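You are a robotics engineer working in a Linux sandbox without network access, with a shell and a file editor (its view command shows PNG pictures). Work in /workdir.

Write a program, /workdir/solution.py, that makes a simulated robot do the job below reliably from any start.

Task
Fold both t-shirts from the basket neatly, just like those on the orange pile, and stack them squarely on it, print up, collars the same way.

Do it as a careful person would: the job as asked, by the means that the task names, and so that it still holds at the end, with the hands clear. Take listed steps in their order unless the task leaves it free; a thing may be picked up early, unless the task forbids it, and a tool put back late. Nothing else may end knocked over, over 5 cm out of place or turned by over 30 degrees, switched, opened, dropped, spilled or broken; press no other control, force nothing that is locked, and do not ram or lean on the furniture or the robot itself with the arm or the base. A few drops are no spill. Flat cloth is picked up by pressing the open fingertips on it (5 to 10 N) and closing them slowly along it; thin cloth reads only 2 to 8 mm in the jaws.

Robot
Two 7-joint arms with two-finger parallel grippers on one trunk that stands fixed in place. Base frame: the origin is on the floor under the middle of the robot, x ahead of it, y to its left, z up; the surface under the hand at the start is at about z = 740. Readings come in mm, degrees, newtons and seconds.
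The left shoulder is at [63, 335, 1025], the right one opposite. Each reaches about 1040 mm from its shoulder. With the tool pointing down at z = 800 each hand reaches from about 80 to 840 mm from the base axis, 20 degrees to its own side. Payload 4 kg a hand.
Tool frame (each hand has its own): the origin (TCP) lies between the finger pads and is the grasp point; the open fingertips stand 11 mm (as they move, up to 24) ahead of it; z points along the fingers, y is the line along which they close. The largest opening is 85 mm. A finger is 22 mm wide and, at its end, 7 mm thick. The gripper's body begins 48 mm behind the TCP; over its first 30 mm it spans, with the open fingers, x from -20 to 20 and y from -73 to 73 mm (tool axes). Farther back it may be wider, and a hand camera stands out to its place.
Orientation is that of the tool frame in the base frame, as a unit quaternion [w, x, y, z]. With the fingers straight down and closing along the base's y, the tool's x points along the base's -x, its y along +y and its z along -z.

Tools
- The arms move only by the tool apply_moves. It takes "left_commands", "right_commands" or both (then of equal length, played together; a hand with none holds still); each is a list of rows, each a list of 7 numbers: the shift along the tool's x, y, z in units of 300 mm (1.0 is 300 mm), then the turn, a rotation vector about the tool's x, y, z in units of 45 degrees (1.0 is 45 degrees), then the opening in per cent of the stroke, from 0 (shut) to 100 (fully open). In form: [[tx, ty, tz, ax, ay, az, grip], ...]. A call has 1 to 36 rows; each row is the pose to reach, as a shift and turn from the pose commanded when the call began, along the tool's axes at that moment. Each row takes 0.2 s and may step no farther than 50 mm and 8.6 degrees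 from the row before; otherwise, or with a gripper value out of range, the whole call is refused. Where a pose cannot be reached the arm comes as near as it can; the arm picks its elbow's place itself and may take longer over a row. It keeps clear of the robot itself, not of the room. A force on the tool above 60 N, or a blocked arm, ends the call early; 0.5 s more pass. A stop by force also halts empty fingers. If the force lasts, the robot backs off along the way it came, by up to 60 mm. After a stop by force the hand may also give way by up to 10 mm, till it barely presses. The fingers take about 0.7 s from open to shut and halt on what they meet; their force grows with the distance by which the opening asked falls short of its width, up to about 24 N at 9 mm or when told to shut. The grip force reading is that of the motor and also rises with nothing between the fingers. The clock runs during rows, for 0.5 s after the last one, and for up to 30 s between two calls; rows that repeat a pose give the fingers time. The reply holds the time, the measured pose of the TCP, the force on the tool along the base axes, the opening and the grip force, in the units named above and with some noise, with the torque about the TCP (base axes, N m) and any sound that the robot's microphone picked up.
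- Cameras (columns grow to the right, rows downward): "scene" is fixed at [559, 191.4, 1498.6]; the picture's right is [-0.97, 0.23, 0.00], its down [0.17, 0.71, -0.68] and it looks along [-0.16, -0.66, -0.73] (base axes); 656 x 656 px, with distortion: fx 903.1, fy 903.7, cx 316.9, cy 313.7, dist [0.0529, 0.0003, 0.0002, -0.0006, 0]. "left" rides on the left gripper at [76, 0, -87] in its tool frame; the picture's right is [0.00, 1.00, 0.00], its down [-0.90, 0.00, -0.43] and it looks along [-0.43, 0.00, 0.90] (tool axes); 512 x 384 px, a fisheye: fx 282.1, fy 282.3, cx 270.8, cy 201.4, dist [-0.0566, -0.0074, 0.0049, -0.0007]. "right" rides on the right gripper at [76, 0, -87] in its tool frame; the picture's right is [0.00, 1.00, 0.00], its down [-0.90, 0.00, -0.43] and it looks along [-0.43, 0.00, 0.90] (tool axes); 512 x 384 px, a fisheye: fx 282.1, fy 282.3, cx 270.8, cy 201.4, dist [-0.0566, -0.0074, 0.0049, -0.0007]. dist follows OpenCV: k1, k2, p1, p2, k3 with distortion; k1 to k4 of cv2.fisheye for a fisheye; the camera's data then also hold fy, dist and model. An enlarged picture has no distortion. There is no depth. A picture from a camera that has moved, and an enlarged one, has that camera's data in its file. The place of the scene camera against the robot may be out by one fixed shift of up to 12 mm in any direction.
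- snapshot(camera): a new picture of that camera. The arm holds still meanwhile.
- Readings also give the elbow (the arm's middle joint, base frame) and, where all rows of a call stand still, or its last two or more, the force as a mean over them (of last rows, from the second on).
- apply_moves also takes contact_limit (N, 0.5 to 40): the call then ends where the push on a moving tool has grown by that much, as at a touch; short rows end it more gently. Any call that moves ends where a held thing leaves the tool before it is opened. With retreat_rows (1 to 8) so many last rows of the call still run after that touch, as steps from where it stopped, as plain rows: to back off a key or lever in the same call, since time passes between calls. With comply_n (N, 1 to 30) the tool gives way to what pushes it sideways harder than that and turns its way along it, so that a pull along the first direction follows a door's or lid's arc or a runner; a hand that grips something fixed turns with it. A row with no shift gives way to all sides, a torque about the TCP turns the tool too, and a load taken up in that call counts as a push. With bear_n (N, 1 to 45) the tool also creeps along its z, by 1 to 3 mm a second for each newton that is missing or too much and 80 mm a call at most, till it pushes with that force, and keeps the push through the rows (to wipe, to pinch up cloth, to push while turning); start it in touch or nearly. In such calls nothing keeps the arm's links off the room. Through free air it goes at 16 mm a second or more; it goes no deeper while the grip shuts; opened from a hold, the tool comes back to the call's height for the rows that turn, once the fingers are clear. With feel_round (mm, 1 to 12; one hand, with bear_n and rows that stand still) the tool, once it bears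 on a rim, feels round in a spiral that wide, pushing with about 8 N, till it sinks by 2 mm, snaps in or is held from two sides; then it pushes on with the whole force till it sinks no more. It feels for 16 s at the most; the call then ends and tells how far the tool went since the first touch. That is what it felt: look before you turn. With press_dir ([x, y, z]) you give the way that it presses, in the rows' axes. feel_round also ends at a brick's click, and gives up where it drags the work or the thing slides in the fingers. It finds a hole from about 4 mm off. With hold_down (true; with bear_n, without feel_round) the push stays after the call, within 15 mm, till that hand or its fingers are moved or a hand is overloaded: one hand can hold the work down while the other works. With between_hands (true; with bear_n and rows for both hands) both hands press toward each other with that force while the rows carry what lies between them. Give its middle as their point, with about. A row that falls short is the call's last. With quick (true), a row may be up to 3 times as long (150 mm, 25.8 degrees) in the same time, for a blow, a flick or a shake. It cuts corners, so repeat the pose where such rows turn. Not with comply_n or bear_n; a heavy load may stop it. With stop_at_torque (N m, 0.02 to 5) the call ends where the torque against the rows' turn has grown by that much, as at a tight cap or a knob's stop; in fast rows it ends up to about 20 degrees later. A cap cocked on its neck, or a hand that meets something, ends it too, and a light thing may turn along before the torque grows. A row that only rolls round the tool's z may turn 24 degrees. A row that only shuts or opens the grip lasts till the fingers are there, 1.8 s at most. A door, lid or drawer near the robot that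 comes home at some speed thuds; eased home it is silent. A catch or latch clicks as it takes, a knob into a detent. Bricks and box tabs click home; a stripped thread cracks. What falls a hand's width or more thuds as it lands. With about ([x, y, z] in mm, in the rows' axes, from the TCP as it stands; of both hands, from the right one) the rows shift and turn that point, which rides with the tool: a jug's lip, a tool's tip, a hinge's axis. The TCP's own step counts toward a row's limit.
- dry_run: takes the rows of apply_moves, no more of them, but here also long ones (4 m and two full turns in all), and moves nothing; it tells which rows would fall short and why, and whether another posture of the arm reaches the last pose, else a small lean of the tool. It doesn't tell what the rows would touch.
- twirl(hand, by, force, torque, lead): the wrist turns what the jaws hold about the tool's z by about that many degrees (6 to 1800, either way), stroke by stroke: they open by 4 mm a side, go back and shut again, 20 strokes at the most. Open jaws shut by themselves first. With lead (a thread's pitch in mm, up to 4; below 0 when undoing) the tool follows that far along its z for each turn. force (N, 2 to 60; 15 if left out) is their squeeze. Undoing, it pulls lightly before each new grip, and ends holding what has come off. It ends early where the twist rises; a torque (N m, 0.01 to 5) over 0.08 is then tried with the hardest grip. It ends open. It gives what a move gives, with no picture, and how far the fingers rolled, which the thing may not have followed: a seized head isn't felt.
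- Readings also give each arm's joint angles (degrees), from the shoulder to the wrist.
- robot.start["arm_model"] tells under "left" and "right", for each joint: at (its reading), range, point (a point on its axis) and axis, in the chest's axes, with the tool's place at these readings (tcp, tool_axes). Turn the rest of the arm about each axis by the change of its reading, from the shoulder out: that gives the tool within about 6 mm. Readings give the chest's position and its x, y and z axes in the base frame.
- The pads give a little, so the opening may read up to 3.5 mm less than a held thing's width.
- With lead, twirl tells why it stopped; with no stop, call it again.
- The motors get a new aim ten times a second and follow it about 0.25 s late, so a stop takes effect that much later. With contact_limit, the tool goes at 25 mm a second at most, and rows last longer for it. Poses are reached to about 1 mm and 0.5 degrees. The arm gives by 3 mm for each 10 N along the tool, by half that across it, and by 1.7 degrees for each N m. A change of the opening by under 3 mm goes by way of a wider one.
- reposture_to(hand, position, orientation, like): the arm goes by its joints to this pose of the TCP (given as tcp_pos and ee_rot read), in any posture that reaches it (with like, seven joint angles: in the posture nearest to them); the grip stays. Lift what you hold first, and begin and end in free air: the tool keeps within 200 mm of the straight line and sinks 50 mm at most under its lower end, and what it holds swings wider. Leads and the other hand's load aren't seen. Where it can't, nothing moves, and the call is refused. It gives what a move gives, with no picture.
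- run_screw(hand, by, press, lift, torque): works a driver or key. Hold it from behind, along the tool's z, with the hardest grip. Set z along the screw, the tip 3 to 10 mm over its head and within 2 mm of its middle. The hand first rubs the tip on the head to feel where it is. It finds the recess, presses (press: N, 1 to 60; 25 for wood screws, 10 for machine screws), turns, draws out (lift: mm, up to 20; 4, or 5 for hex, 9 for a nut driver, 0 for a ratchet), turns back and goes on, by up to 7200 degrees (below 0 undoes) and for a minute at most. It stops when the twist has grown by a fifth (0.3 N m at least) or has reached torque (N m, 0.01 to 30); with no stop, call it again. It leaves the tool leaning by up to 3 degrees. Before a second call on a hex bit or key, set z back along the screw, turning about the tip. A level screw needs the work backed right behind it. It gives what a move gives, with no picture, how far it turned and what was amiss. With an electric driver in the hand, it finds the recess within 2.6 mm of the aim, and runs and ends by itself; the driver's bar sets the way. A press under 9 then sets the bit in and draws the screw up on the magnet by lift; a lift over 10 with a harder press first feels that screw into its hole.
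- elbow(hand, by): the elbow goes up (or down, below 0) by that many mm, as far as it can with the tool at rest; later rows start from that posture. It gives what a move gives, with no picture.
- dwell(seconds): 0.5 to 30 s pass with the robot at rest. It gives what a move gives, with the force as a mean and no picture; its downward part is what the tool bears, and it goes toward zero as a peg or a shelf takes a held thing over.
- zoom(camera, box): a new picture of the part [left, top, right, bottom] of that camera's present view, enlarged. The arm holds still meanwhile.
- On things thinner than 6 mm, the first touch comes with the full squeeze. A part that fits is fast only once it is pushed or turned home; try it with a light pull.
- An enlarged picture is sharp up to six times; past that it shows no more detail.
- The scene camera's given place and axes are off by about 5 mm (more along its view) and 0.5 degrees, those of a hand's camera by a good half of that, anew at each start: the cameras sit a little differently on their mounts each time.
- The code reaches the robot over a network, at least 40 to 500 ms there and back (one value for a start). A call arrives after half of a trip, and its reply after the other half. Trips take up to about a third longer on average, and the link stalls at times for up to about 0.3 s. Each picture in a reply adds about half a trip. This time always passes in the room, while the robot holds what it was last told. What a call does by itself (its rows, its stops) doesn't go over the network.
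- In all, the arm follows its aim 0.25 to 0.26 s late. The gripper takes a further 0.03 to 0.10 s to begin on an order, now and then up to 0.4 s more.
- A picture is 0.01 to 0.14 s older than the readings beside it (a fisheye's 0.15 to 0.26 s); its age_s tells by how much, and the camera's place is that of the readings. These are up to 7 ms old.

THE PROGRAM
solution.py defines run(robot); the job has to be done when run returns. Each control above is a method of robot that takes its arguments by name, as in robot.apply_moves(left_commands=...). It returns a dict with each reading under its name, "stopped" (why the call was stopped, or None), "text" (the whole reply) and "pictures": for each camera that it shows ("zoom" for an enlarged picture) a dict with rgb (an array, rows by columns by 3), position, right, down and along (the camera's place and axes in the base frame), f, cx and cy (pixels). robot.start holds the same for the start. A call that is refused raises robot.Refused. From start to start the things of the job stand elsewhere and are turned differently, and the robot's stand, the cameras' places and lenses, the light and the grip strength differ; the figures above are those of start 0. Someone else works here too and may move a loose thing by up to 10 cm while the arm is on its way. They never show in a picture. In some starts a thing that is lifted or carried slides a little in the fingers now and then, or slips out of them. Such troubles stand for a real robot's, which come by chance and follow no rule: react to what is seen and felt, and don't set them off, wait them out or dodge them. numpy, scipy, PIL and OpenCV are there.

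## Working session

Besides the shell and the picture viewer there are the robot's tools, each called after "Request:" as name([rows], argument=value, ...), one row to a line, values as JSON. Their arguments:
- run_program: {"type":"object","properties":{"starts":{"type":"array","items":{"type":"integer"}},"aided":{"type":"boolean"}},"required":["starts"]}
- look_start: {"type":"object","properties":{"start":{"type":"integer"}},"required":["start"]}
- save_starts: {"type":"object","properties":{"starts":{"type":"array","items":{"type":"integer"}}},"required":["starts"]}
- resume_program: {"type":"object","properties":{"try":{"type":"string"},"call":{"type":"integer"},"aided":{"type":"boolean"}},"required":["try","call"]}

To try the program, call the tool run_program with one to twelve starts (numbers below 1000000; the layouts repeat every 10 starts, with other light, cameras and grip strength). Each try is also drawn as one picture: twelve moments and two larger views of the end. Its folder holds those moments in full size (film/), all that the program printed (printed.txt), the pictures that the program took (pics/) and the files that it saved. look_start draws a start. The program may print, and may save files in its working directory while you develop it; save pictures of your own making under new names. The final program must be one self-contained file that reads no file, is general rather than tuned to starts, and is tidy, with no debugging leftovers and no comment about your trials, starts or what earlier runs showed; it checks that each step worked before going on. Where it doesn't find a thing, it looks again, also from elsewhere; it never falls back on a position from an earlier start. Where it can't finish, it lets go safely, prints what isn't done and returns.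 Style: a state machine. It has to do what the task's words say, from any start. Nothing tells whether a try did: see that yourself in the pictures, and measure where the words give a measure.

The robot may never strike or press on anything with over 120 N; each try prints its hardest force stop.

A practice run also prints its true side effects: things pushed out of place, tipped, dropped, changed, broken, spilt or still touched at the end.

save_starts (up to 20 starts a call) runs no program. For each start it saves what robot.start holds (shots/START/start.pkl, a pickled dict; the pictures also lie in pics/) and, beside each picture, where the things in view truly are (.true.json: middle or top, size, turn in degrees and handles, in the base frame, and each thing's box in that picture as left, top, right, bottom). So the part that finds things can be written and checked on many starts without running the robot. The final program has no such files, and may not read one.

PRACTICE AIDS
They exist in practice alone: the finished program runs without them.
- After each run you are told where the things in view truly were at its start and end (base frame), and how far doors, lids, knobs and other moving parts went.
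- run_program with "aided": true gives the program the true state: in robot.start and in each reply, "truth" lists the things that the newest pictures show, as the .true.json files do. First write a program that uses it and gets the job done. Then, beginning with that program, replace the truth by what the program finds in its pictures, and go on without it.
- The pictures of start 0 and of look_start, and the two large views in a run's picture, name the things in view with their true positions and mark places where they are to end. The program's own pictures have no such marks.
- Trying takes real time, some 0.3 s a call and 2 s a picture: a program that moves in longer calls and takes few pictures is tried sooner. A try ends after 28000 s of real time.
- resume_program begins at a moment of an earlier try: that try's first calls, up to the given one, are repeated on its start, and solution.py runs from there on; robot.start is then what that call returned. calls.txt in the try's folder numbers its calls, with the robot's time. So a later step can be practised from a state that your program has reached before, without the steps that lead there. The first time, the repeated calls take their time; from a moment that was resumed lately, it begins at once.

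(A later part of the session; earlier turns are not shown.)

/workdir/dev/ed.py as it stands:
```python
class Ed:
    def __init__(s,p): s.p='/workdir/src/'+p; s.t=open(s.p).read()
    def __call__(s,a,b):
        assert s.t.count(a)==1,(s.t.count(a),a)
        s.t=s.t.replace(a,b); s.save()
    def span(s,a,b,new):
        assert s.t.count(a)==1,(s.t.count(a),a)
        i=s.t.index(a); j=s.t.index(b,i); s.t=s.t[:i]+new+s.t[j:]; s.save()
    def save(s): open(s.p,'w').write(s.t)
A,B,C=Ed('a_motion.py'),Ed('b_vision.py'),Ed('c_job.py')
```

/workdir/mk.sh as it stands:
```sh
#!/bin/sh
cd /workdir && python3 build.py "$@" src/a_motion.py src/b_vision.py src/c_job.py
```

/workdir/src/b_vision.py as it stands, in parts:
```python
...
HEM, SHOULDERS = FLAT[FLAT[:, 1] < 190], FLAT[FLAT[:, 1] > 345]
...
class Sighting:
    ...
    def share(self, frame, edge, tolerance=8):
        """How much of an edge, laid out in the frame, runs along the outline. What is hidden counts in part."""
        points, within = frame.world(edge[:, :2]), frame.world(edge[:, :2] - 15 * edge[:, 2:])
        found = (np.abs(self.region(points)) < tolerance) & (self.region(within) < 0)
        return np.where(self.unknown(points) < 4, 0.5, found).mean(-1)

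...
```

```bash
cd /workdir && cat src/b_vision.py
```

```text
# ---------------------------------------------------------------- seeing

CELL = 2.0                      # side of a cell of the maps of the table
MAP_CORNER = np.array([100.0, -700.0])
MAP = MAP_CORNER + CELL * np.indices((560, 700)).transpose(1, 2, 0)


def disc(radius):
    size = 2 * round(radius / CELL) + 1
    return cv2.getStructuringElement(cv2.MORPH_ELLIPSE, (size, size))


def box_distance(points, size):
    """Signed distance from a rectangle about the origin."""
    over = np.abs(points) - np.asarray(size) / 2
    return length(np.maximum(over, 0)) + np.minimum(over.max(-1), 0)


def project(picture, points):
    """Pixels of points in a hand camera's picture, and which of them it shows past the fingers."""
    rays = np.asarray(points, float) - picture["position"]
    depth = np.maximum(rays @ picture["along"], 1e-3)
    x, y = rays @ picture["right"] / depth, rays @ picture["down"] / depth
    radius = np.hypot(x, y) + 1e-9
    scale = 1.0
    if picture.get("model") == "fisheye":
        angle = np.arctan(radius)
        scale = angle * np.polyval([*picture["dist"][::-1], 1], angle**2) / radius
    pixels = np.stack([picture["cx"] + picture["f"] * x * scale,
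                       picture["cy"] + picture.get("fy", picture["f"]) * y * scale], -1)
    fingers = (y > 0.58) | (y > 0.11) & (np.abs(x) > 0.25) & (np.abs(x) < 0.25 + 2.2 * y)
    inside = ((pixels > 1) & (pixels < np.array(picture["rgb"].shape[1::-1]) - 2)).all(-1)
    return pixels, inside & ~fingers & (radius < 1.7)


class Region:
    """A patch of a map. Calling it gives the signed distance of points from its outline."""

    def __init__(self, mask):
        self.mask = mask.astype(bool)
        inside = cv2.distanceTransform(self.mask.astype(np.uint8), cv2.DIST_L2, cv2.DIST_MASK_PRECISE)
        outside = cv2.distanceTransform((~self.mask).astype(np.uint8), cv2.DIST_L2, cv2.DIST_MASK_PRECISE)
        self.field = CELL * np.where(self.mask, 0.5 - inside, outside - 0.5)
        self.points = MAP_CORNER + CELL * np.argwhere(self.mask)
        self.area, self.centre = len(self.points) * CELL**2, self.points.mean(0)
        contours = cv2.findContours(self.mask.astype(np.uint8), cv2.RETR_EXTERNAL, cv2.CHAIN_APPROX_NONE)[0]
        self.outline = MAP_CORNER + CELL * max(contours, key=len)[:, 0, ::-1]

    def __call__(self, points):
        cells = (np.asarray(points, float) - MAP_CORNER) / CELL
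        return ndimage.map_coordinates(self.field, cells.reshape(-1, 2).T, order=1, mode="nearest").reshape(cells.shape[:-1])

    def edge_near(self, point, way, limit=20.0):
        """Where the outline crosses the line through the point, if that is within the limit."""
        steps = np.arange(-limit, limit + 1)
        outside = self(point + steps[:, None] * way) > 0
        return point + steps[outside.argmax()] * way if outside.any() else point

    def pointing(self, tip):
        """The heading in which the patch sticks out at a point of its outline."""
        return heading(tip - self.points[length(self.points - tip) < 55].mean(0))

    def tips(self, extra_cost):
        """Points of the outline, well apart from each other, the most pointed first."""
        points, found = self.outline[::2], []
        cover = np.array([np.sum(length(self.points[::3] - point) < 50) for point in points]) * 3 * CELL**2 / (np.pi * 50**2)
        for point in points[np.argsort(cover + extra_cost(points))]:
            if all(length(point - other) > 50 for other in found):
                found.append(point)
        return found


class View:
    """Pictures as one map of the level z, with their cloth told from the rest by colour."""

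    def __init__(self, pictures, z):
        points = np.dstack([MAP, np.full(MAP.shape[:2], z)])
        colour, self.camera = np.ones(points.shape), np.full(points.shape, 1e5)
        for picture in pictures:
            pixels, seen = project(picture, points)
            smooth = cv2.GaussianBlur(np.asarray(picture["rgb"], np.float32), (0, 0), 0.6) + 1
            rgb = cv2.remap(smooth, pixels.astype(np.float32), None, cv2.INTER_LINEAR, borderMode=cv2.BORDER_REPLICATE)
            plain = seen & (rgb[..., 0] < 1.2 * rgb[..., 1]) & (rgb.min(-1) > 40)
            nearer = seen & (length(points - picture["position"]) < length(points - self.camera))
            if plain.any():
                colour[nearer], self.camera[nearer] = rgb[nearer] / np.median(rgb[plain], axis=0), picture["position"]
        self.rgb = colour * 140  #D
        self.seen = self.camera[..., 2] < 1e5
        red, green, blue = np.moveaxis(colour, -1, 0)
        self.light = (red + green + blue) / 3
        self.warmth = (red - blue) / (red + blue)
        reddish = self.seen & ((red - green) / (red + green) > 0.15) & (self.light > 0.12)
        self.cloth = cv2.morphologyEx(reddish.astype(np.uint8), cv2.MORPH_OPEN, disc(4))
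        self.filled = ndimage.binary_fill_holes(cv2.morphologyEx(self.cloth, cv2.MORPH_CLOSE, disc(6)))
        self.logo = cv2.morphologyEx((self.filled & (self.cloth == 0)).astype(np.uint8), cv2.MORPH_OPEN, disc(8))

    def cloths(self, allowed=True):
        """The patches of orange cloth, largest first."""
        return [region for region in patches(self.filled & allowed, 6000) if np.median(self.warmth[region.mask]) > 0.3]

    def logos(self):
        """The middles of the whole logos in view."""
        return [region.centre for region in patches(self.logo, 3500) if region.area < 11000]


def patches(mask, least_area):
    _, labels, stats, _ = cv2.connectedComponentsWithStats(mask.astype(np.uint8))
    areas = stats[:, cv2.CC_STAT_AREA] * CELL**2
    return [Region(labels == label) for label in np.argsort(-areas) if label and areas[label] > least_area]


def fit_box(outline, near_angle):
    """The frame and size of the rectangle that fits an outline, headed nearest to near_angle."""
    centre, _, angle = cv2.minAreaRect(outline.astype(np.float32))
    first = Frame(np.array(centre), near_angle + wrap(angle - near_angle, 90))
    found = least_squares(lambda v: box_distance(Frame(v[:2], v[2]).local(outline), v[3:]),
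                          [*first.origin, first.angle, *np.ptp(first.local(outline), axis=0) - 6], loss="cauchy", f_scale=4).x
    return Frame(found[:2], found[2]), found[3:]


def find_folded(view, region):
    """Frame, size and logo of a folded shirt that lies print up: the logo is nearer to the fold."""
    for logo in view.logos():
        if region(logo) < 0 and 26000 < region.area < 64000 and length(region.centre - logo) > 12:
            return (*fit_box(region.outline, heading(region.centre - logo)), logo)
    return None


# ---------------------------------------------------------------- the shirt

def edge_of(corners):
    """Points round an anticlockwise polygon, as rows of their place and their outward normal."""
    rows = []
    for first, last in zip(corners, np.roll(corners, -1, axis=0)):
        count = max(1, round(length(last - first) / 8))
        rows += [[*first + (last - first) * (k + 0.5) / count, *unit(heading(last - first) - 90)] for k in range(count)]
    return np.array(rows)


# The flat shirt, across and along from the middle of its hem.
SHIRT_LENGTH, HALF_WIDTH = 430.0, 160.0
CREASE = 84.0                   # from the shirt's middle to each long fold
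RIGHT_HALF = np.array([(HALF_WIDTH, 0), (HALF_WIDTH, 254), (197, 244), (240, 324), (140, 384), (55, SHIRT_LENGTH), (25, 420)])
LEFT_HALF = RIGHT_HALF[::-1] * [-1, 1]
SLEEVE_TOP, SLEEVE_NORMAL = np.array([187.0, 357.0]), np.array([0.51, 0.86])
FLAT = edge_of(np.vstack([RIGHT_HALF, LEFT_HALF]))
ONE_SIDE_FOLDED = edge_of(np.vstack([(CREASE, 0), (CREASE, 414), RIGHT_HALF[-2:], LEFT_HALF]))
HEM, SHOULDERS = FLAT[FLAT[:, 1] < 190], FLAT[FLAT[:, 1] > 345]
BODY = FLAT[np.abs(FLAT[:, 0]) <= HALF_WIDTH]
SLEEVES = [FLAT[side * FLAT[:, 0] > HALF_WIDTH + 12] for side in (1, -1)]


class Sighting:
    """The shirt on the table as one look shows it; `unknown` maps where it cannot be made out."""

    def __init__(self, view, region, unknown):
        self.view, self.region = view, region
        self.unknown = Region(unknown)
        self.outline = region.outline[self.unknown(region.outline) > 5]

    def share(self, frame, edge, tolerance=8):
        """How much of an edge, laid out in the frame, runs along the outline. What is hidden counts in part."""
        points, within = frame.world(edge[:, :2]), frame.world(edge[:, :2] - 15 * edge[:, 2:])
        found = (np.abs(self.region(points)) < tolerance) & (self.region(within) < 0)
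        return np.where(self.unknown(points) < 4, 0.5, found).mean(-1)

    def refine(self, frame, edge):
        def misfit(values):
            points = Frame(values[:2], values[2]).world(edge[:, :2])
            return np.where(self.unknown(frame.world(edge[:, :2])) < 4, 0, self.region(points))

        for scale in (10, 3):
            found = least_squares(misfit, [*frame.origin, frame.angle], loss="cauchy", f_scale=scale, max_nfev=30).x
            frame = Frame(found[:2], found[2])
        return frame

    def match(self, edge):
        """The frame in which an edge runs best along the outline."""
        anchor, spots, rough = edge[np.abs(edge[:, 0]).argmin(), :2], self.outline[::3, None], []
        for angle in range(0, 360, 4):
            origins = spots - Frame(0, angle).way(*anchor)
            shares = self.share(Frame(origins, angle), edge[::2], 11)
            rough.append((shares.max(), Frame(origins[shares.argmax(), 0], angle)))
        frames = [self.refine(frame, edge) for _, frame in sorted(rough, key=lambda entry: -entry[0])[:8]]
        return max(frames, key=lambda frame: self.share(frame, edge, 6))

    def shows_print(self):
        return (self.view.logo & self.region.mask).sum() * CELL**2 > 250

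    def ends(self):
        """The two points of the outline that are farthest apart, rather on the far left and near right."""
        hull = cv2.convexHull(self.outline.astype(np.float32))[:, 0].astype(float)
        gaps = length(hull[:, None] - hull) + 0.08 * (hull[:, None] - hull) @ unit(45)
        return hull[list(np.unravel_index(gaps.argmax(), gaps.shape))]


# ---------------------------------------------------------------- the room

BASKET_SIZE, RIM = np.array([280.0, 500.0]), TABLE + 50
FOLDED_SIZE, FOLDED_HEIGHT = np.array([180.0, 212.0]), 21.0


class Room:
    """Where the table's near edge, the basket and the pile were last seen."""

    def __init__(self):
        self.edge = self.basket = self.pile = self.logo = None
        self.pile_top = TABLE + 2 * FOLDED_HEIGHT

    def see_basket(self, pictures):
        """Finds the rim as a rectangle of thin bright lines: round the cloth, or near its last place."""
        view = View(pictures, RIM)
        bare = cv2.erode((view.seen & ~view.filled).astype(np.uint8), disc(8))
        width, long = np.round((BASKET_SIZE - 6) / CELL / 2).astype(int)
        if self.basket is None:
            cover = ndimage.uniform_filter(view.filled.astype(float), (2 * long, 2 * width))
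            likely = cover > 0.7 * cover.max()
        else:
            likely = length(MAP - self.basket.origin) < 130
        layers, found = np.dstack([np.log(view.light), bare, likely]).astype(np.float32), []
        for angle in range(-16, 17, 2):
            turn = cv2.getRotationMatrix2D((150, 220), -angle, 1)
            light, usable, allowed = cv2.split(cv2.warpAffine(layers, turn, bare.shape[::-1]))
            score = 0
            for axis, half, run in ((1, width, long), (0, long, width)):
                ridge = -ndimage.gaussian_filter(light, 1.6, order=(2 - 2 * axis, 2 * axis), truncate=6)
                lines = ndimage.uniform_filter1d(usable * np.clip(ridge / 0.012, 0, 1), 2 * run - 16, 1 - axis)
                lines = ndimage.gaussian_filter1d(lines, 1.2, axis)
                score = score + allowed * (np.roll(lines, half, axis) + np.roll(lines, -half, axis))
            row, column = np.unravel_index(score.argmax(), score.shape)
            cell = cv2.invertAffineTransform(turn) @ [column, row, 1]
            found.append((score.max(), Frame(MAP_CORNER + CELL * cell[::-1], angle)))
        score, frame = max(found, key=lambda entry: entry[0])
        log("  basket", round(score, 2), frame)  #D
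        if score > 1.1:
            self.basket = frame

    def see_edge(self, pictures):
        """Finds the wooden border before the mat, beside the basket."""
        view = View(pictures, TABLE)
        strip = np.abs(MAP[0, :, 1] - self.lane()) < 70
        warmth = np.median(np.where(view.seen & ~view.filled, view.warmth, 0)[:, strip], axis=1)
        x = MAP[:, 0, 0]
        nearest = min(self.basket.origin[0] - BASKET_SIZE[1] / 2, self.pile.origin[0] - FOLDED_SIZE[1] / 2)
        border = x[(warmth - np.roll(warmth, -8) > 0.04) & (x < nearest + 60) & (x > nearest - 130)]
        self.edge = border.max() if len(border) else nearest

    def see_pile(self, pictures):
        """Finds the pile unless other cloth touches it; tells whether it did."""
        view = View(pictures, self.pile_top)
        found = [find_folded(view, region) for region in view.cloths(self.from_basket(MAP) > 0)]
        found = [entry for entry in found if entry and np.all(np.abs(entry[1] - FOLDED_SIZE - 10) < 45)]
        if self.pile is not None:
            found = sorted((entry for entry in found if length(entry[0].origin - self.pile.origin) < 160),
                           key=lambda entry: length(entry[0].origin - self.pile.origin))
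        log("  pile", found)  #D
        if found:
            self.pile, _, self.logo = found[0]
        return bool(found)

    def from_basket(self, points):
        return box_distance(self.basket.local(points), BASKET_SIZE)

    def from_pile(self, points):
        return box_distance(self.pile.local(points), FOLDED_SIZE + 12)

    def clearance(self, points):
        """How far points are from the basket, the pile and the ends of the free table."""
        x, y = points[..., 0], points[..., 1]
        return np.minimum.reduce([self.from_basket(points), self.from_pile(points), x - self.edge,
                                  self.edge + 720 - x, 560 - y, y - self.wall() - 120])

    def gap(self, points):
        """How far points in space are from the basket's sides, the pile and a margin before the wall."""
        xy, z = points[..., :2], points[..., 2]
        gaps = [xy[..., 1] - self.wall() - 20]
        for beside, above in ((np.abs(self.from_basket(xy) + 4) - 4, z - RIM), (self.from_pile(xy), z - self.pile_top)):
            gaps.append(box_distance(np.maximum(np.stack([beside, above], -1) + 500, 0), (1000, 1000)))
        return np.minimum.reduce(gaps)

    def wall(self):
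        return self.basket.origin[1] - BASKET_SIZE[0] / 2 - 20

    def lane(self):
        """The y of the middle of the free lane between the basket and the pile."""
        return (self.basket.origin[1] + BASKET_SIZE[0] / 2 + self.pile.origin[1] - FOLDED_SIZE[0] / 2) / 2

    def hidden(self, view):
        """Maps where the shirt on the table cannot be told from the pile or what is in the basket."""
        foot, height = view.camera[..., :2], view.camera[..., 2:]
        result = ~view.seen
        for level, distance, margin in ((TABLE, self.from_pile, 6), (self.pile_top, self.from_pile, 10),
                                        (TABLE, self.from_basket, -8), (RIM + 30, self.from_basket, -8)):
            result |= distance(foot + (MAP - foot) * (height - level) / (height - TABLE)) < margin
        return result

    def places(self, needs, handles, angles):
        """For each heading the best frame on the free table, with its cost; best first.

        needs: rows of across, along, wanted clearance and the shortfall that is just tolerable.
        handles: the hand and the point for each pinch that is to follow.
        """
        origins = MAP[::5, ::5].reshape(-1, 2)
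        origins = origins[self.clearance(origins) > 0]
        needs, found = np.array(needs, float), []
        middle = [*needs[:, :2].mean(0), 0, 10]
        needs = np.vstack([middle + share * (needs - middle) for share in (0.3, 0.65, 1)])
        for angle in angles:
            axes = Frame(0, angle).axes()
            shortfall = np.maximum(needs[:, 2] - self.clearance(origins[:, None] + needs[:, :2] @ axes), 0)
            cost = ((shortfall / needs[:, 3])**2).sum(1)
            for hand, point in handles:
                reach = length(origins + np.array(point) @ axes - SHOULDER[hand][:2])
                cost += (np.maximum(reach - 700, 0) / 145)**6 + (np.maximum(340 - reach, 0) / 25)**2 + reach / 2000
            found.append((cost.min(), Frame(origins[cost.argmin()], angle)))
        return sorted(found, key=lambda entry: entry[0])

def sketch(name, si, lie=None, marks=(), text=""):  #D
    im = (si.view.rgb * np.where(si.unknown.mask, .5, 1)[..., None])[..., ::-1].clip(0, 255).astype("u1").copy()  #D
    px = lambda p: tuple(int(round(v)) for v in ((np.asarray(p) - MAP_CORNER) / CELL)[::-1])  #D
    for p in ([] if lie is None else lie.world(FLAT[:, :2])): cv2.circle(im, px(p), 0, (0, 255, 0), -1)  #D
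    for p in marks: cv2.circle(im, px(p), 3, (0, 0, 255), 1)  #D
    im = im[30:460, 70:570].copy(); cv2.putText(im, text, (4, 424), 0, .5, (0, 255, 255))  #D
    if name: cv2.imwrite(name, im)  #D
    return im  #D
```

```bash
cd /workdir && PYTHONPATH=dev python3 -c "
from ed import *
C('share(hem, HEM) > 0.8 and', 'share(hem, HEM) > 0.74 and')
C('share(top, top_edge) > 0.72 or', 'share(top, top_edge) > 0.775 or')
C('LIMIT = 1900', 'LIMIT = 2600')
" && ./mk.sh && ls; ls STOP; nproc
```

```text
build.py
dev
mk.sh
pics
runs
shots
solution.py
src
src_ctx2
start0
view
2
ls: cannot access 'STOP': No such file or directory
```

Request:
run_program(starts=[0,1,2,3,7,9], aided=true)

```text
start 0: the program ran to its end; ended at 714 s after 240 calls; force stops 0; side effects: none; picture: runs/018_start0/film.png
truly, at the start (base frame, mm): orange t-shirt middle [575.0, -460.0, 770.0], its own corners (two of the hem, then the upper outer ends) [[557.0, -452.0, 745.0], [591.0, -511.0, 745.0], [612.0, -548.0, 749.0], [510.0, -386.0, 745.0]], the middle of its top edge [574.0, -575.0, 745.0], 24% lying open; orange t-shirt middle [336.0, -465.0, 766.0], its own corners (two of the hem, then the upper outer ends) [[388.0, -459.0, 749.0], [369.0, -467.0, 746.0], [299.0, -407.0, 745.0], [420.0, -545.0, 745.0]], the middle of its top edge [287.0, -509.0, 746.0], 22% lying open; shirt basket middle [460.0, -475.0, 765.0], turned -91.0 degrees; folded orange t-shirt middle [386.0, 256.0, 771.0], turned -66.0 degrees; folded orange t-shirt middle [393.0, 263.0, 750.0], turned -68.0 degrees
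truly, at the end (base frame, mm): orange t-shirt middle [575.0, -460.0, 770.0], its own corners (two of the hem, then the upper outer ends) [[557.0, -452.0, 745.0], [591.0, -511.0, 745.0], [612.0, -548.0, 749.0], [510.0, -386.0, 745.0]], the middle of its top edge [574.0, -575.0, 745.0], 24% lying open; orange t-shirt middle [555.0, -90.0, 745.0], its own corners (two of the hem, then the upper outer ends) [[765.0, 72.0, 746.0], [758.0, -218.0, 742.0], [474.0, -256.0, 741.0], [456.0, 82.0, 741.0]], the middle of its top edge [359.0, -95.0, 742.0], 93% lying open; folded orange t-shirt middle [386.0, 256.0, 771.0], turned -66.0 degrees; folded orange t-shirt middle [393.0, 263.0, 750.0], turned -68.0 degrees
survey fetch spread_by_shoulders spread_by_hem stretch draw_out stretch stretch draw_out spread_by_hem spread_by_shoulders stretch stretch draw_out stretch spread_by_shoulders stretch draw_out stretch spread_by_shoulders spread_by_shoulders spread_by_hem spread_by_shoulders t=713 real=2691
Not done: 2 of 2 shirts are not folded and stacked.

start 1: the program ran to its end; ended at 720 s after 240 calls; force stops 0; side effects: none; picture: runs/018_start1/film.png
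truly, at the start (base frame, mm): orange t-shirt middle [719.0, -410.0, 770.0], its own corners (two of the hem, then the upper outer ends) [[702.0, -402.0, 745.0], [736.0, -460.0, 745.0], [757.0, -497.0, 749.0], [654.0, -336.0, 745.0]], the middle of its top edge [719.0, -525.0, 745.0], 24% lying open; orange t-shirt middle [480.0, -415.0, 766.0], its own corners (two of the hem, then the upper outer ends) [[532.0, -409.0, 749.0], [513.0, -417.0, 746.0], [443.0, -357.0, 745.0], [564.0, -494.0, 745.0]], the middle of its top edge [432.0, -459.0, 746.0], 23% lying open; shirt basket middle [605.0, -424.0, 765.0], turned -91.0 degrees
truly, at the end (base frame, mm): orange t-shirt middle [719.0, -410.0, 770.0], its own corners (two of the hem, then the upper outer ends) [[702.0, -402.0, 745.0], [736.0, -460.0, 745.0], [757.0, -497.0, 749.0], [654.0, -336.0, 745.0]], the middle of its top edge [719.0, -525.0, 745.0], 24% lying open; orange t-shirt middle [584.0, 0.0, 749.0], its own corners (two of the hem, then the upper outer ends) [[790.0, 93.0, 753.0], [812.0, 19.0, 761.0], [498.0, -34.0, 787.0], [506.0, -39.0, 754.0]], the middle of its top edge [395.0, -64.0, 742.0], 50% lying open; folded orange t-shirt middle [521.0, 285.0, 771.0], turned -68.0 degrees; folded orange t-shirt middle [529.0, 293.0, 750.0], turned -71.0 degrees
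survey fetch spread_by_shoulders spread_by_hem stretch draw_out stretch !a hand has no cloth recover stretch draw_out stretch stretch draw_out stretch stretch draw_out spread_by_shoulders !a move fell short recover spread_by_hem spread_by_shoulders fold_first_side fold_second_side fold_in_half t=719 real=2649
Not done: 2 of 2 shirts are not folded and stacked.

start 2: the program ran to its end; ended at 713 s after 226 calls; force stops 0; side effects: none; picture: runs/018_start2/film.png
truly, at the start (base frame, mm): orange t-shirt middle [732.0, -304.0, 770.0], its own corners (two of the hem, then the upper outer ends) [[715.0, -297.0, 745.0], [750.0, -355.0, 745.0], [772.0, -391.0, 749.0], [665.0, -232.0, 745.0]], the middle of its top edge [734.0, -419.0, 745.0], 24% lying open; orange t-shirt middle [493.0, -315.0, 766.0], its own corners (two of the hem, then the upper outer ends) [[545.0, -308.0, 749.0], [526.0, -316.0, 746.0], [455.0, -258.0, 745.0], [579.0, -392.0, 745.0]], the middle of its top edge [446.0, -360.0, 746.0], 23% lying open; shirt basket middle [618.0, -322.0, 765.0], turned -89.0 degrees; folded orange t-shirt middle [520.0, 342.0, 771.0], turned -69.0 degrees
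truly, at the end (base frame, mm): orange t-shirt middle [731.0, -305.0, 770.0], its own corners (two of the hem, then the upper outer ends) [[713.0, -298.0, 745.0], [749.0, -355.0, 745.0], [771.0, -391.0, 749.0], [663.0, -233.0, 745.0]], the middle of its top edge [734.0, -420.0, 745.0], 24% lying open; orange t-shirt middle [648.0, 167.0, 755.0], its own corners (two of the hem, then the upper outer ends) [[831.0, 294.0, 742.0], [762.0, 303.0, 747.0], [652.0, 139.0, 769.0], [678.0, 141.0, 741.0]], the middle of its top edge [480.0, 38.0, 744.0], 38% lying open; folded orange t-shirt middle [519.0, 345.0, 771.0], turned -71.0 degrees; folded orange t-shirt middle [527.0, 353.0, 750.0], turned -73.0 degrees
survey fetch spread_by_shoulders spread_by_hem stretch draw_out stretch spread_by_shoulders stretch draw_out spread_by_shoulders spread_by_hem stretch stretch draw_out stretch draw_out stretch stretch draw_out stretch !a hand has no cloth recover stretch draw_out stretch t=713 real=2689
Not done: 2 of 2 shirts are not folded and stacked.

start 3: the program ran to its end; ended at 705 s after 222 calls; force stops 0; side effects: none; picture: runs/018_start3/film.png
truly, at the start (base frame, mm): orange t-shirt middle [633.0, -411.0, 770.0], its own corners (two of the hem, then the upper outer ends) [[616.0, -403.0, 745.0], [650.0, -461.0, 745.0], [672.0, -498.0, 749.0], [568.0, -337.0, 745.0]], the middle of its top edge [634.0, -526.0, 745.0], 24% lying open; orange t-shirt middle [394.0, -418.0, 766.0], its own corners (two of the hem, then the upper outer ends) [[446.0, -411.0, 749.0], [427.0, -419.0, 746.0], [357.0, -360.0, 745.0], [479.0, -496.0, 745.0]], the middle of its top edge [346.0, -462.0, 746.0], 22% lying open; shirt basket middle [519.0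, -426.0, 765.0], turned -90.0 degrees; folded orange t-shirt middle [423.0, 188.0, 771.0], turned -93.0 degrees
truly, at the end (base frame, mm): orange t-shirt middle [634.0, -411.0, 770.0], its own corners (two of the hem, then the upper outer ends) [[616.0, -403.0, 745.0], [650.0, -461.0, 745.0], [672.0, -498.0, 749.0], [568.0, -337.0, 745.0]], the middle of its top edge [634.0, -526.0, 745.0], 24% lying open; orange t-shirt middle [400.0, 193.0, 796.0], its own corners (two of the hem, then the upper outer ends) [[497.0, 202.0, 797.0], [497.0, 157.0, 793.0], [373.0, 174.0, 790.0], [381.0, 191.0, 787.0]], the middle of its top edge [506.0, 210.0, 786.0], 27% lying open; folded orange t-shirt middle [423.0, 188.0, 771.0], turned -93.0 degrees; folded orange t-shirt middle [433.0, 189.0, 750.0], turned -95.0 degrees
survey fetch spread_by_shoulders spread_by_hem stretch draw_out stretch stretch draw_out stretch spread_by_shoulders spread_by_hem spread_by_shoulders fold_first_side fold_second_side fold_in_half stack check_pile t=705 real=2664
Not done: 2 of 2 shirts are not folded and stacked.

start 7: the program ran to its end; ended at 714 s after 249 calls; force stops 0; side effects: none; picture: runs/018_start7/film.png
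truly, at the start (base frame, mm): orange t-shirt middle [576.0, -352.0, 770.0], its own corners (two of the hem, then the upper outer ends) [[558.0, -345.0, 745.0], [593.0, -403.0, 745.0], [615.0, -439.0, 749.0], [510.0, -279.0, 745.0]], the middle of its top edge [577.0, -467.0, 745.0], 24% lying open; orange t-shirt middle [337.0, -360.0, 766.0], its own corners (two of the hem, then the upper outer ends) [[389.0, -354.0, 749.0], [370.0, -362.0, 746.0], [300.0, -303.0, 745.0], [422.0, -439.0, 745.0]], the middle of its top edge [289.0, -405.0, 746.0], 23% lying open; shirt basket middle [462.0, -368.0, 765.0], turned -90.0 degrees
truly, at the end (base frame, mm): orange t-shirt middle [471.0, -45.0, 755.0], its own corners (two of the hem, then the upper outer ends) [[499.0, 24.0, 743.0], [690.0, -53.0, 757.0], [664.0, -63.0, 744.0], [265.0, -40.0, 741.0]], the middle of its top edge [425.0, -83.0, 742.0], 38% lying open; orange t-shirt middle [329.0, 246.0, 796.0], its own corners (two of the hem, then the upper outer ends) [[410.0, 288.0, 792.0], [432.0, 228.0, 796.0], [310.0, 252.0, 786.0], [347.0, 242.0, 803.0]], the middle of its top edge [431.0, 245.0, 791.0], 25% lying open; folded orange t-shirt middle [352.0, 251.0, 771.0], turned -85.0 degrees; folded orange t-shirt middle [366.0, 259.0, 750.0], turned -87.0 degrees
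survey fetch spread_by_shoulders spread_by_hem stretch draw_out stretch spread_by_shoulders stretch draw_out stretch spread_by_shoulders spread_by_hem spread_by_shoulders fold_first_side fold_second_side fold_in_half stack check_pile fetch stretch t=714 real=2741
Not done: 1 of 2 shirts are not folded and stacked.

start 9: the program ran to its end; ended at 749 s after 266 calls; force stops 0; side effects: none; picture: runs/018_start9/film.png
truly, at the start (base frame, mm): orange t-shirt middle [728.0, -306.0, 770.0], its own corners (two of the hem, then the upper outer ends) [[711.0, -299.0, 745.0], [746.0, -357.0, 745.0], [767.0, -393.0, 749.0], [662.0, -234.0, 745.0]], the middle of its top edge [730.0, -421.0, 745.0], 24% lying open; orange t-shirt middle [489.0, -316.0, 766.0], its own corners (two of the hem, then the upper outer ends) [[541.0, -309.0, 749.0], [522.0, -317.0, 746.0], [452.0, -259.0, 745.0], [575.0, -394.0, 745.0]], the middle of its top edge [442.0, -361.0, 746.0], 23% lying open; shirt basket middle [614.0, -323.0, 765.0], turned -90.0 degrees
truly, at the end (base frame, mm): orange t-shirt middle [728.0, -306.0, 770.0], its own corners (two of the hem, then the upper outer ends) [[711.0, -299.0, 745.0], [746.0, -357.0, 745.0], [767.0, -393.0, 749.0], [662.0, -234.0, 745.0]], the middle of its top edge [730.0, -421.0, 745.0], 24% lying open; orange t-shirt middle [537.0, 400.0, 804.0], its own corners (two of the hem, then the upper outer ends) [[633.0, 424.0, 786.0], [490.0, 484.0, 742.0], [541.0, 383.0, 796.0], [552.0, 388.0, 810.0]], the middle of its top edge [646.0, 380.0, 785.0], 22% lying open; folded orange t-shirt middle [564.0, 380.0, 771.0], turned -74.0 degrees; folded orange t-shirt middle [574.0, 392.0, 750.0], turned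 -76.0 degrees
survey fetch !a move fell short recover !a move fell short recover !a move fell short recover !a move fell short recover !a move fell short recover stretch spread_by_hem spread_by_shoulders stretch stretch draw_out stretch stretch draw_out !a hand has no cloth recover stretch spread_by_shoulders spread_by_hem spread_by_shoulders fold_first_side fold_second_side fold_in_half stack check_pile t=748 real=2775
Not done: 2 of 2 shirts are not folded and stacked.
```

```bash
cd /workdir && cat dev/sk.py && N=7 H=270 python3 dev/sk.py 018 0
```

```text
#!/usr/bin/env python3
"""sk.py run [starts..] : sketches, one block of rows per start; env N cols, H height, FROM/TO index"""
import sys,glob,cv2,os,numpy as np
run=sys.argv[1]; N=int(os.environ.get('N',10)); H=int(os.environ.get('H',200)); a=int(os.environ.get('FROM',0)); b=int(os.environ.get('TO',99))
ds=[f'runs/{run}_start{s}' for s in sys.argv[2:]] or sorted(glob.glob(f'runs/{run}_start*'))
rows=[]
for d in ds:
    ims=[]
    for f in sorted(glob.glob(d+'/s[0-9]*.png'),key=lambda f:int(os.path.basename(f)[1:-4]))[a:b]:
        im=cv2.imread(f); lab=im[408:430,:150].copy(); im=im[15:415,70:450].copy(); im[-30:,:200]=cv2.resize(lab,(200,30)); cv2.putText(im,d.split('start')[1],(280,392),0,.8,(255,255,255),2)
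        ims.append(cv2.resize(im,(H*380//400,H),interpolation=cv2.INTER_AREA))
    if not ims: continue
    while len(ims)%N: ims.append(ims[0]*0)
    rows+=[np.hstack(ims[i:i+N]) for i in range(0,len(ims),N)]
cv2.imwrite('view/a.png',np.vstack(rows))
```

View /workdir/view/a.png

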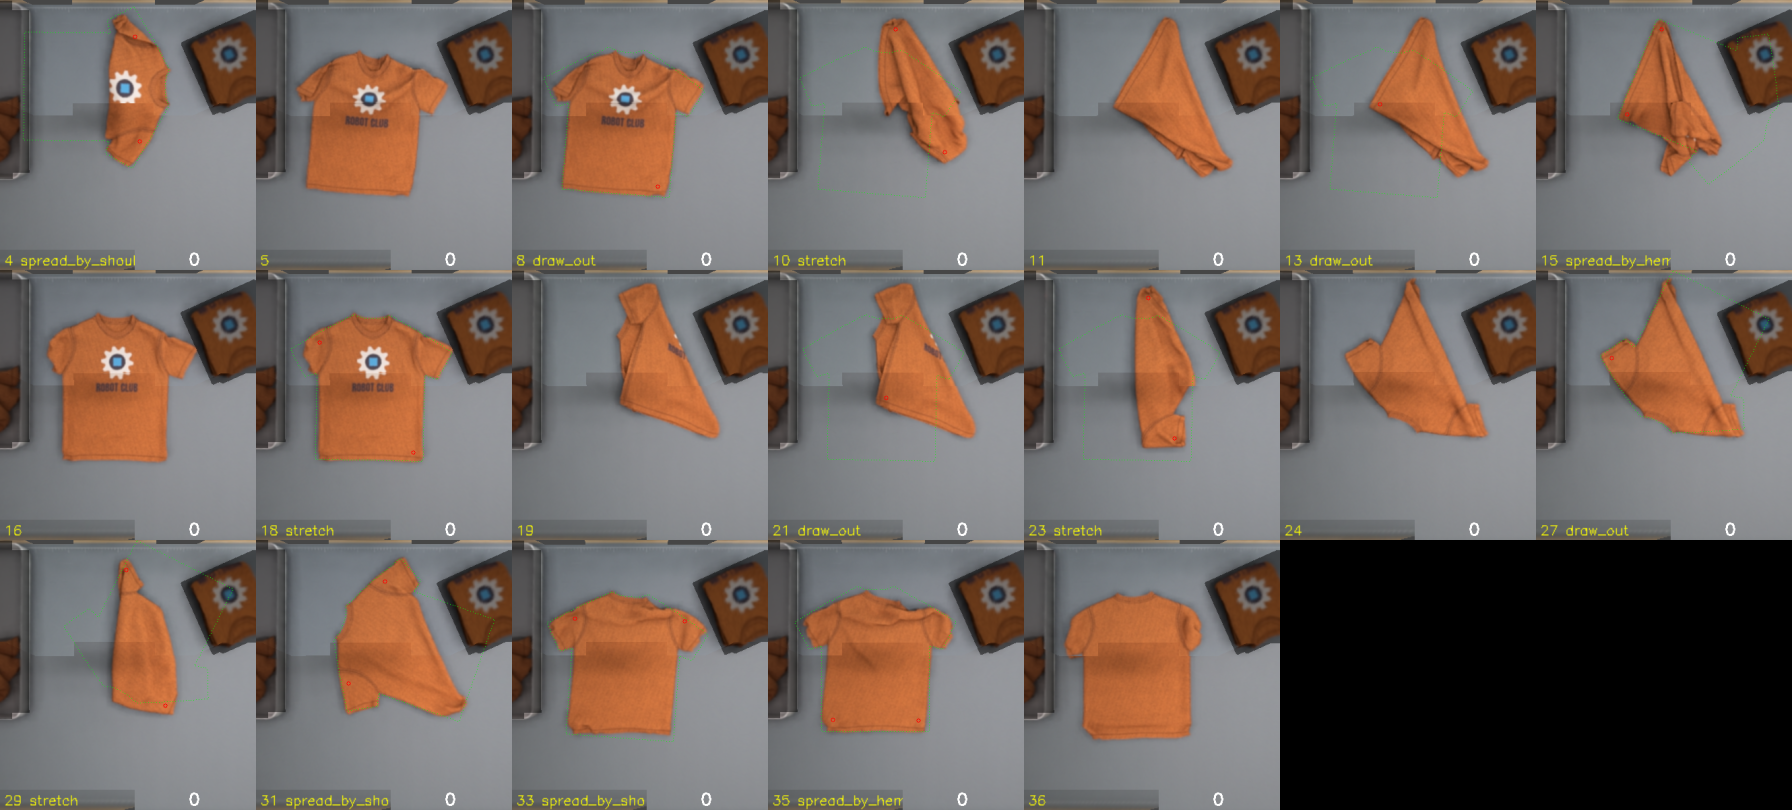

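```bash
cd /workdir && N=8 H=235 python3 dev/sk.py 018 1 2 && cp view/a.png view/b.png && N=8 H=235 python3 dev/sk.py 018 3 7 && cp view/a.png view/c.png &&  N=8 H=235 python3 dev/sk.py 018 9
```

```text
(no output)
```

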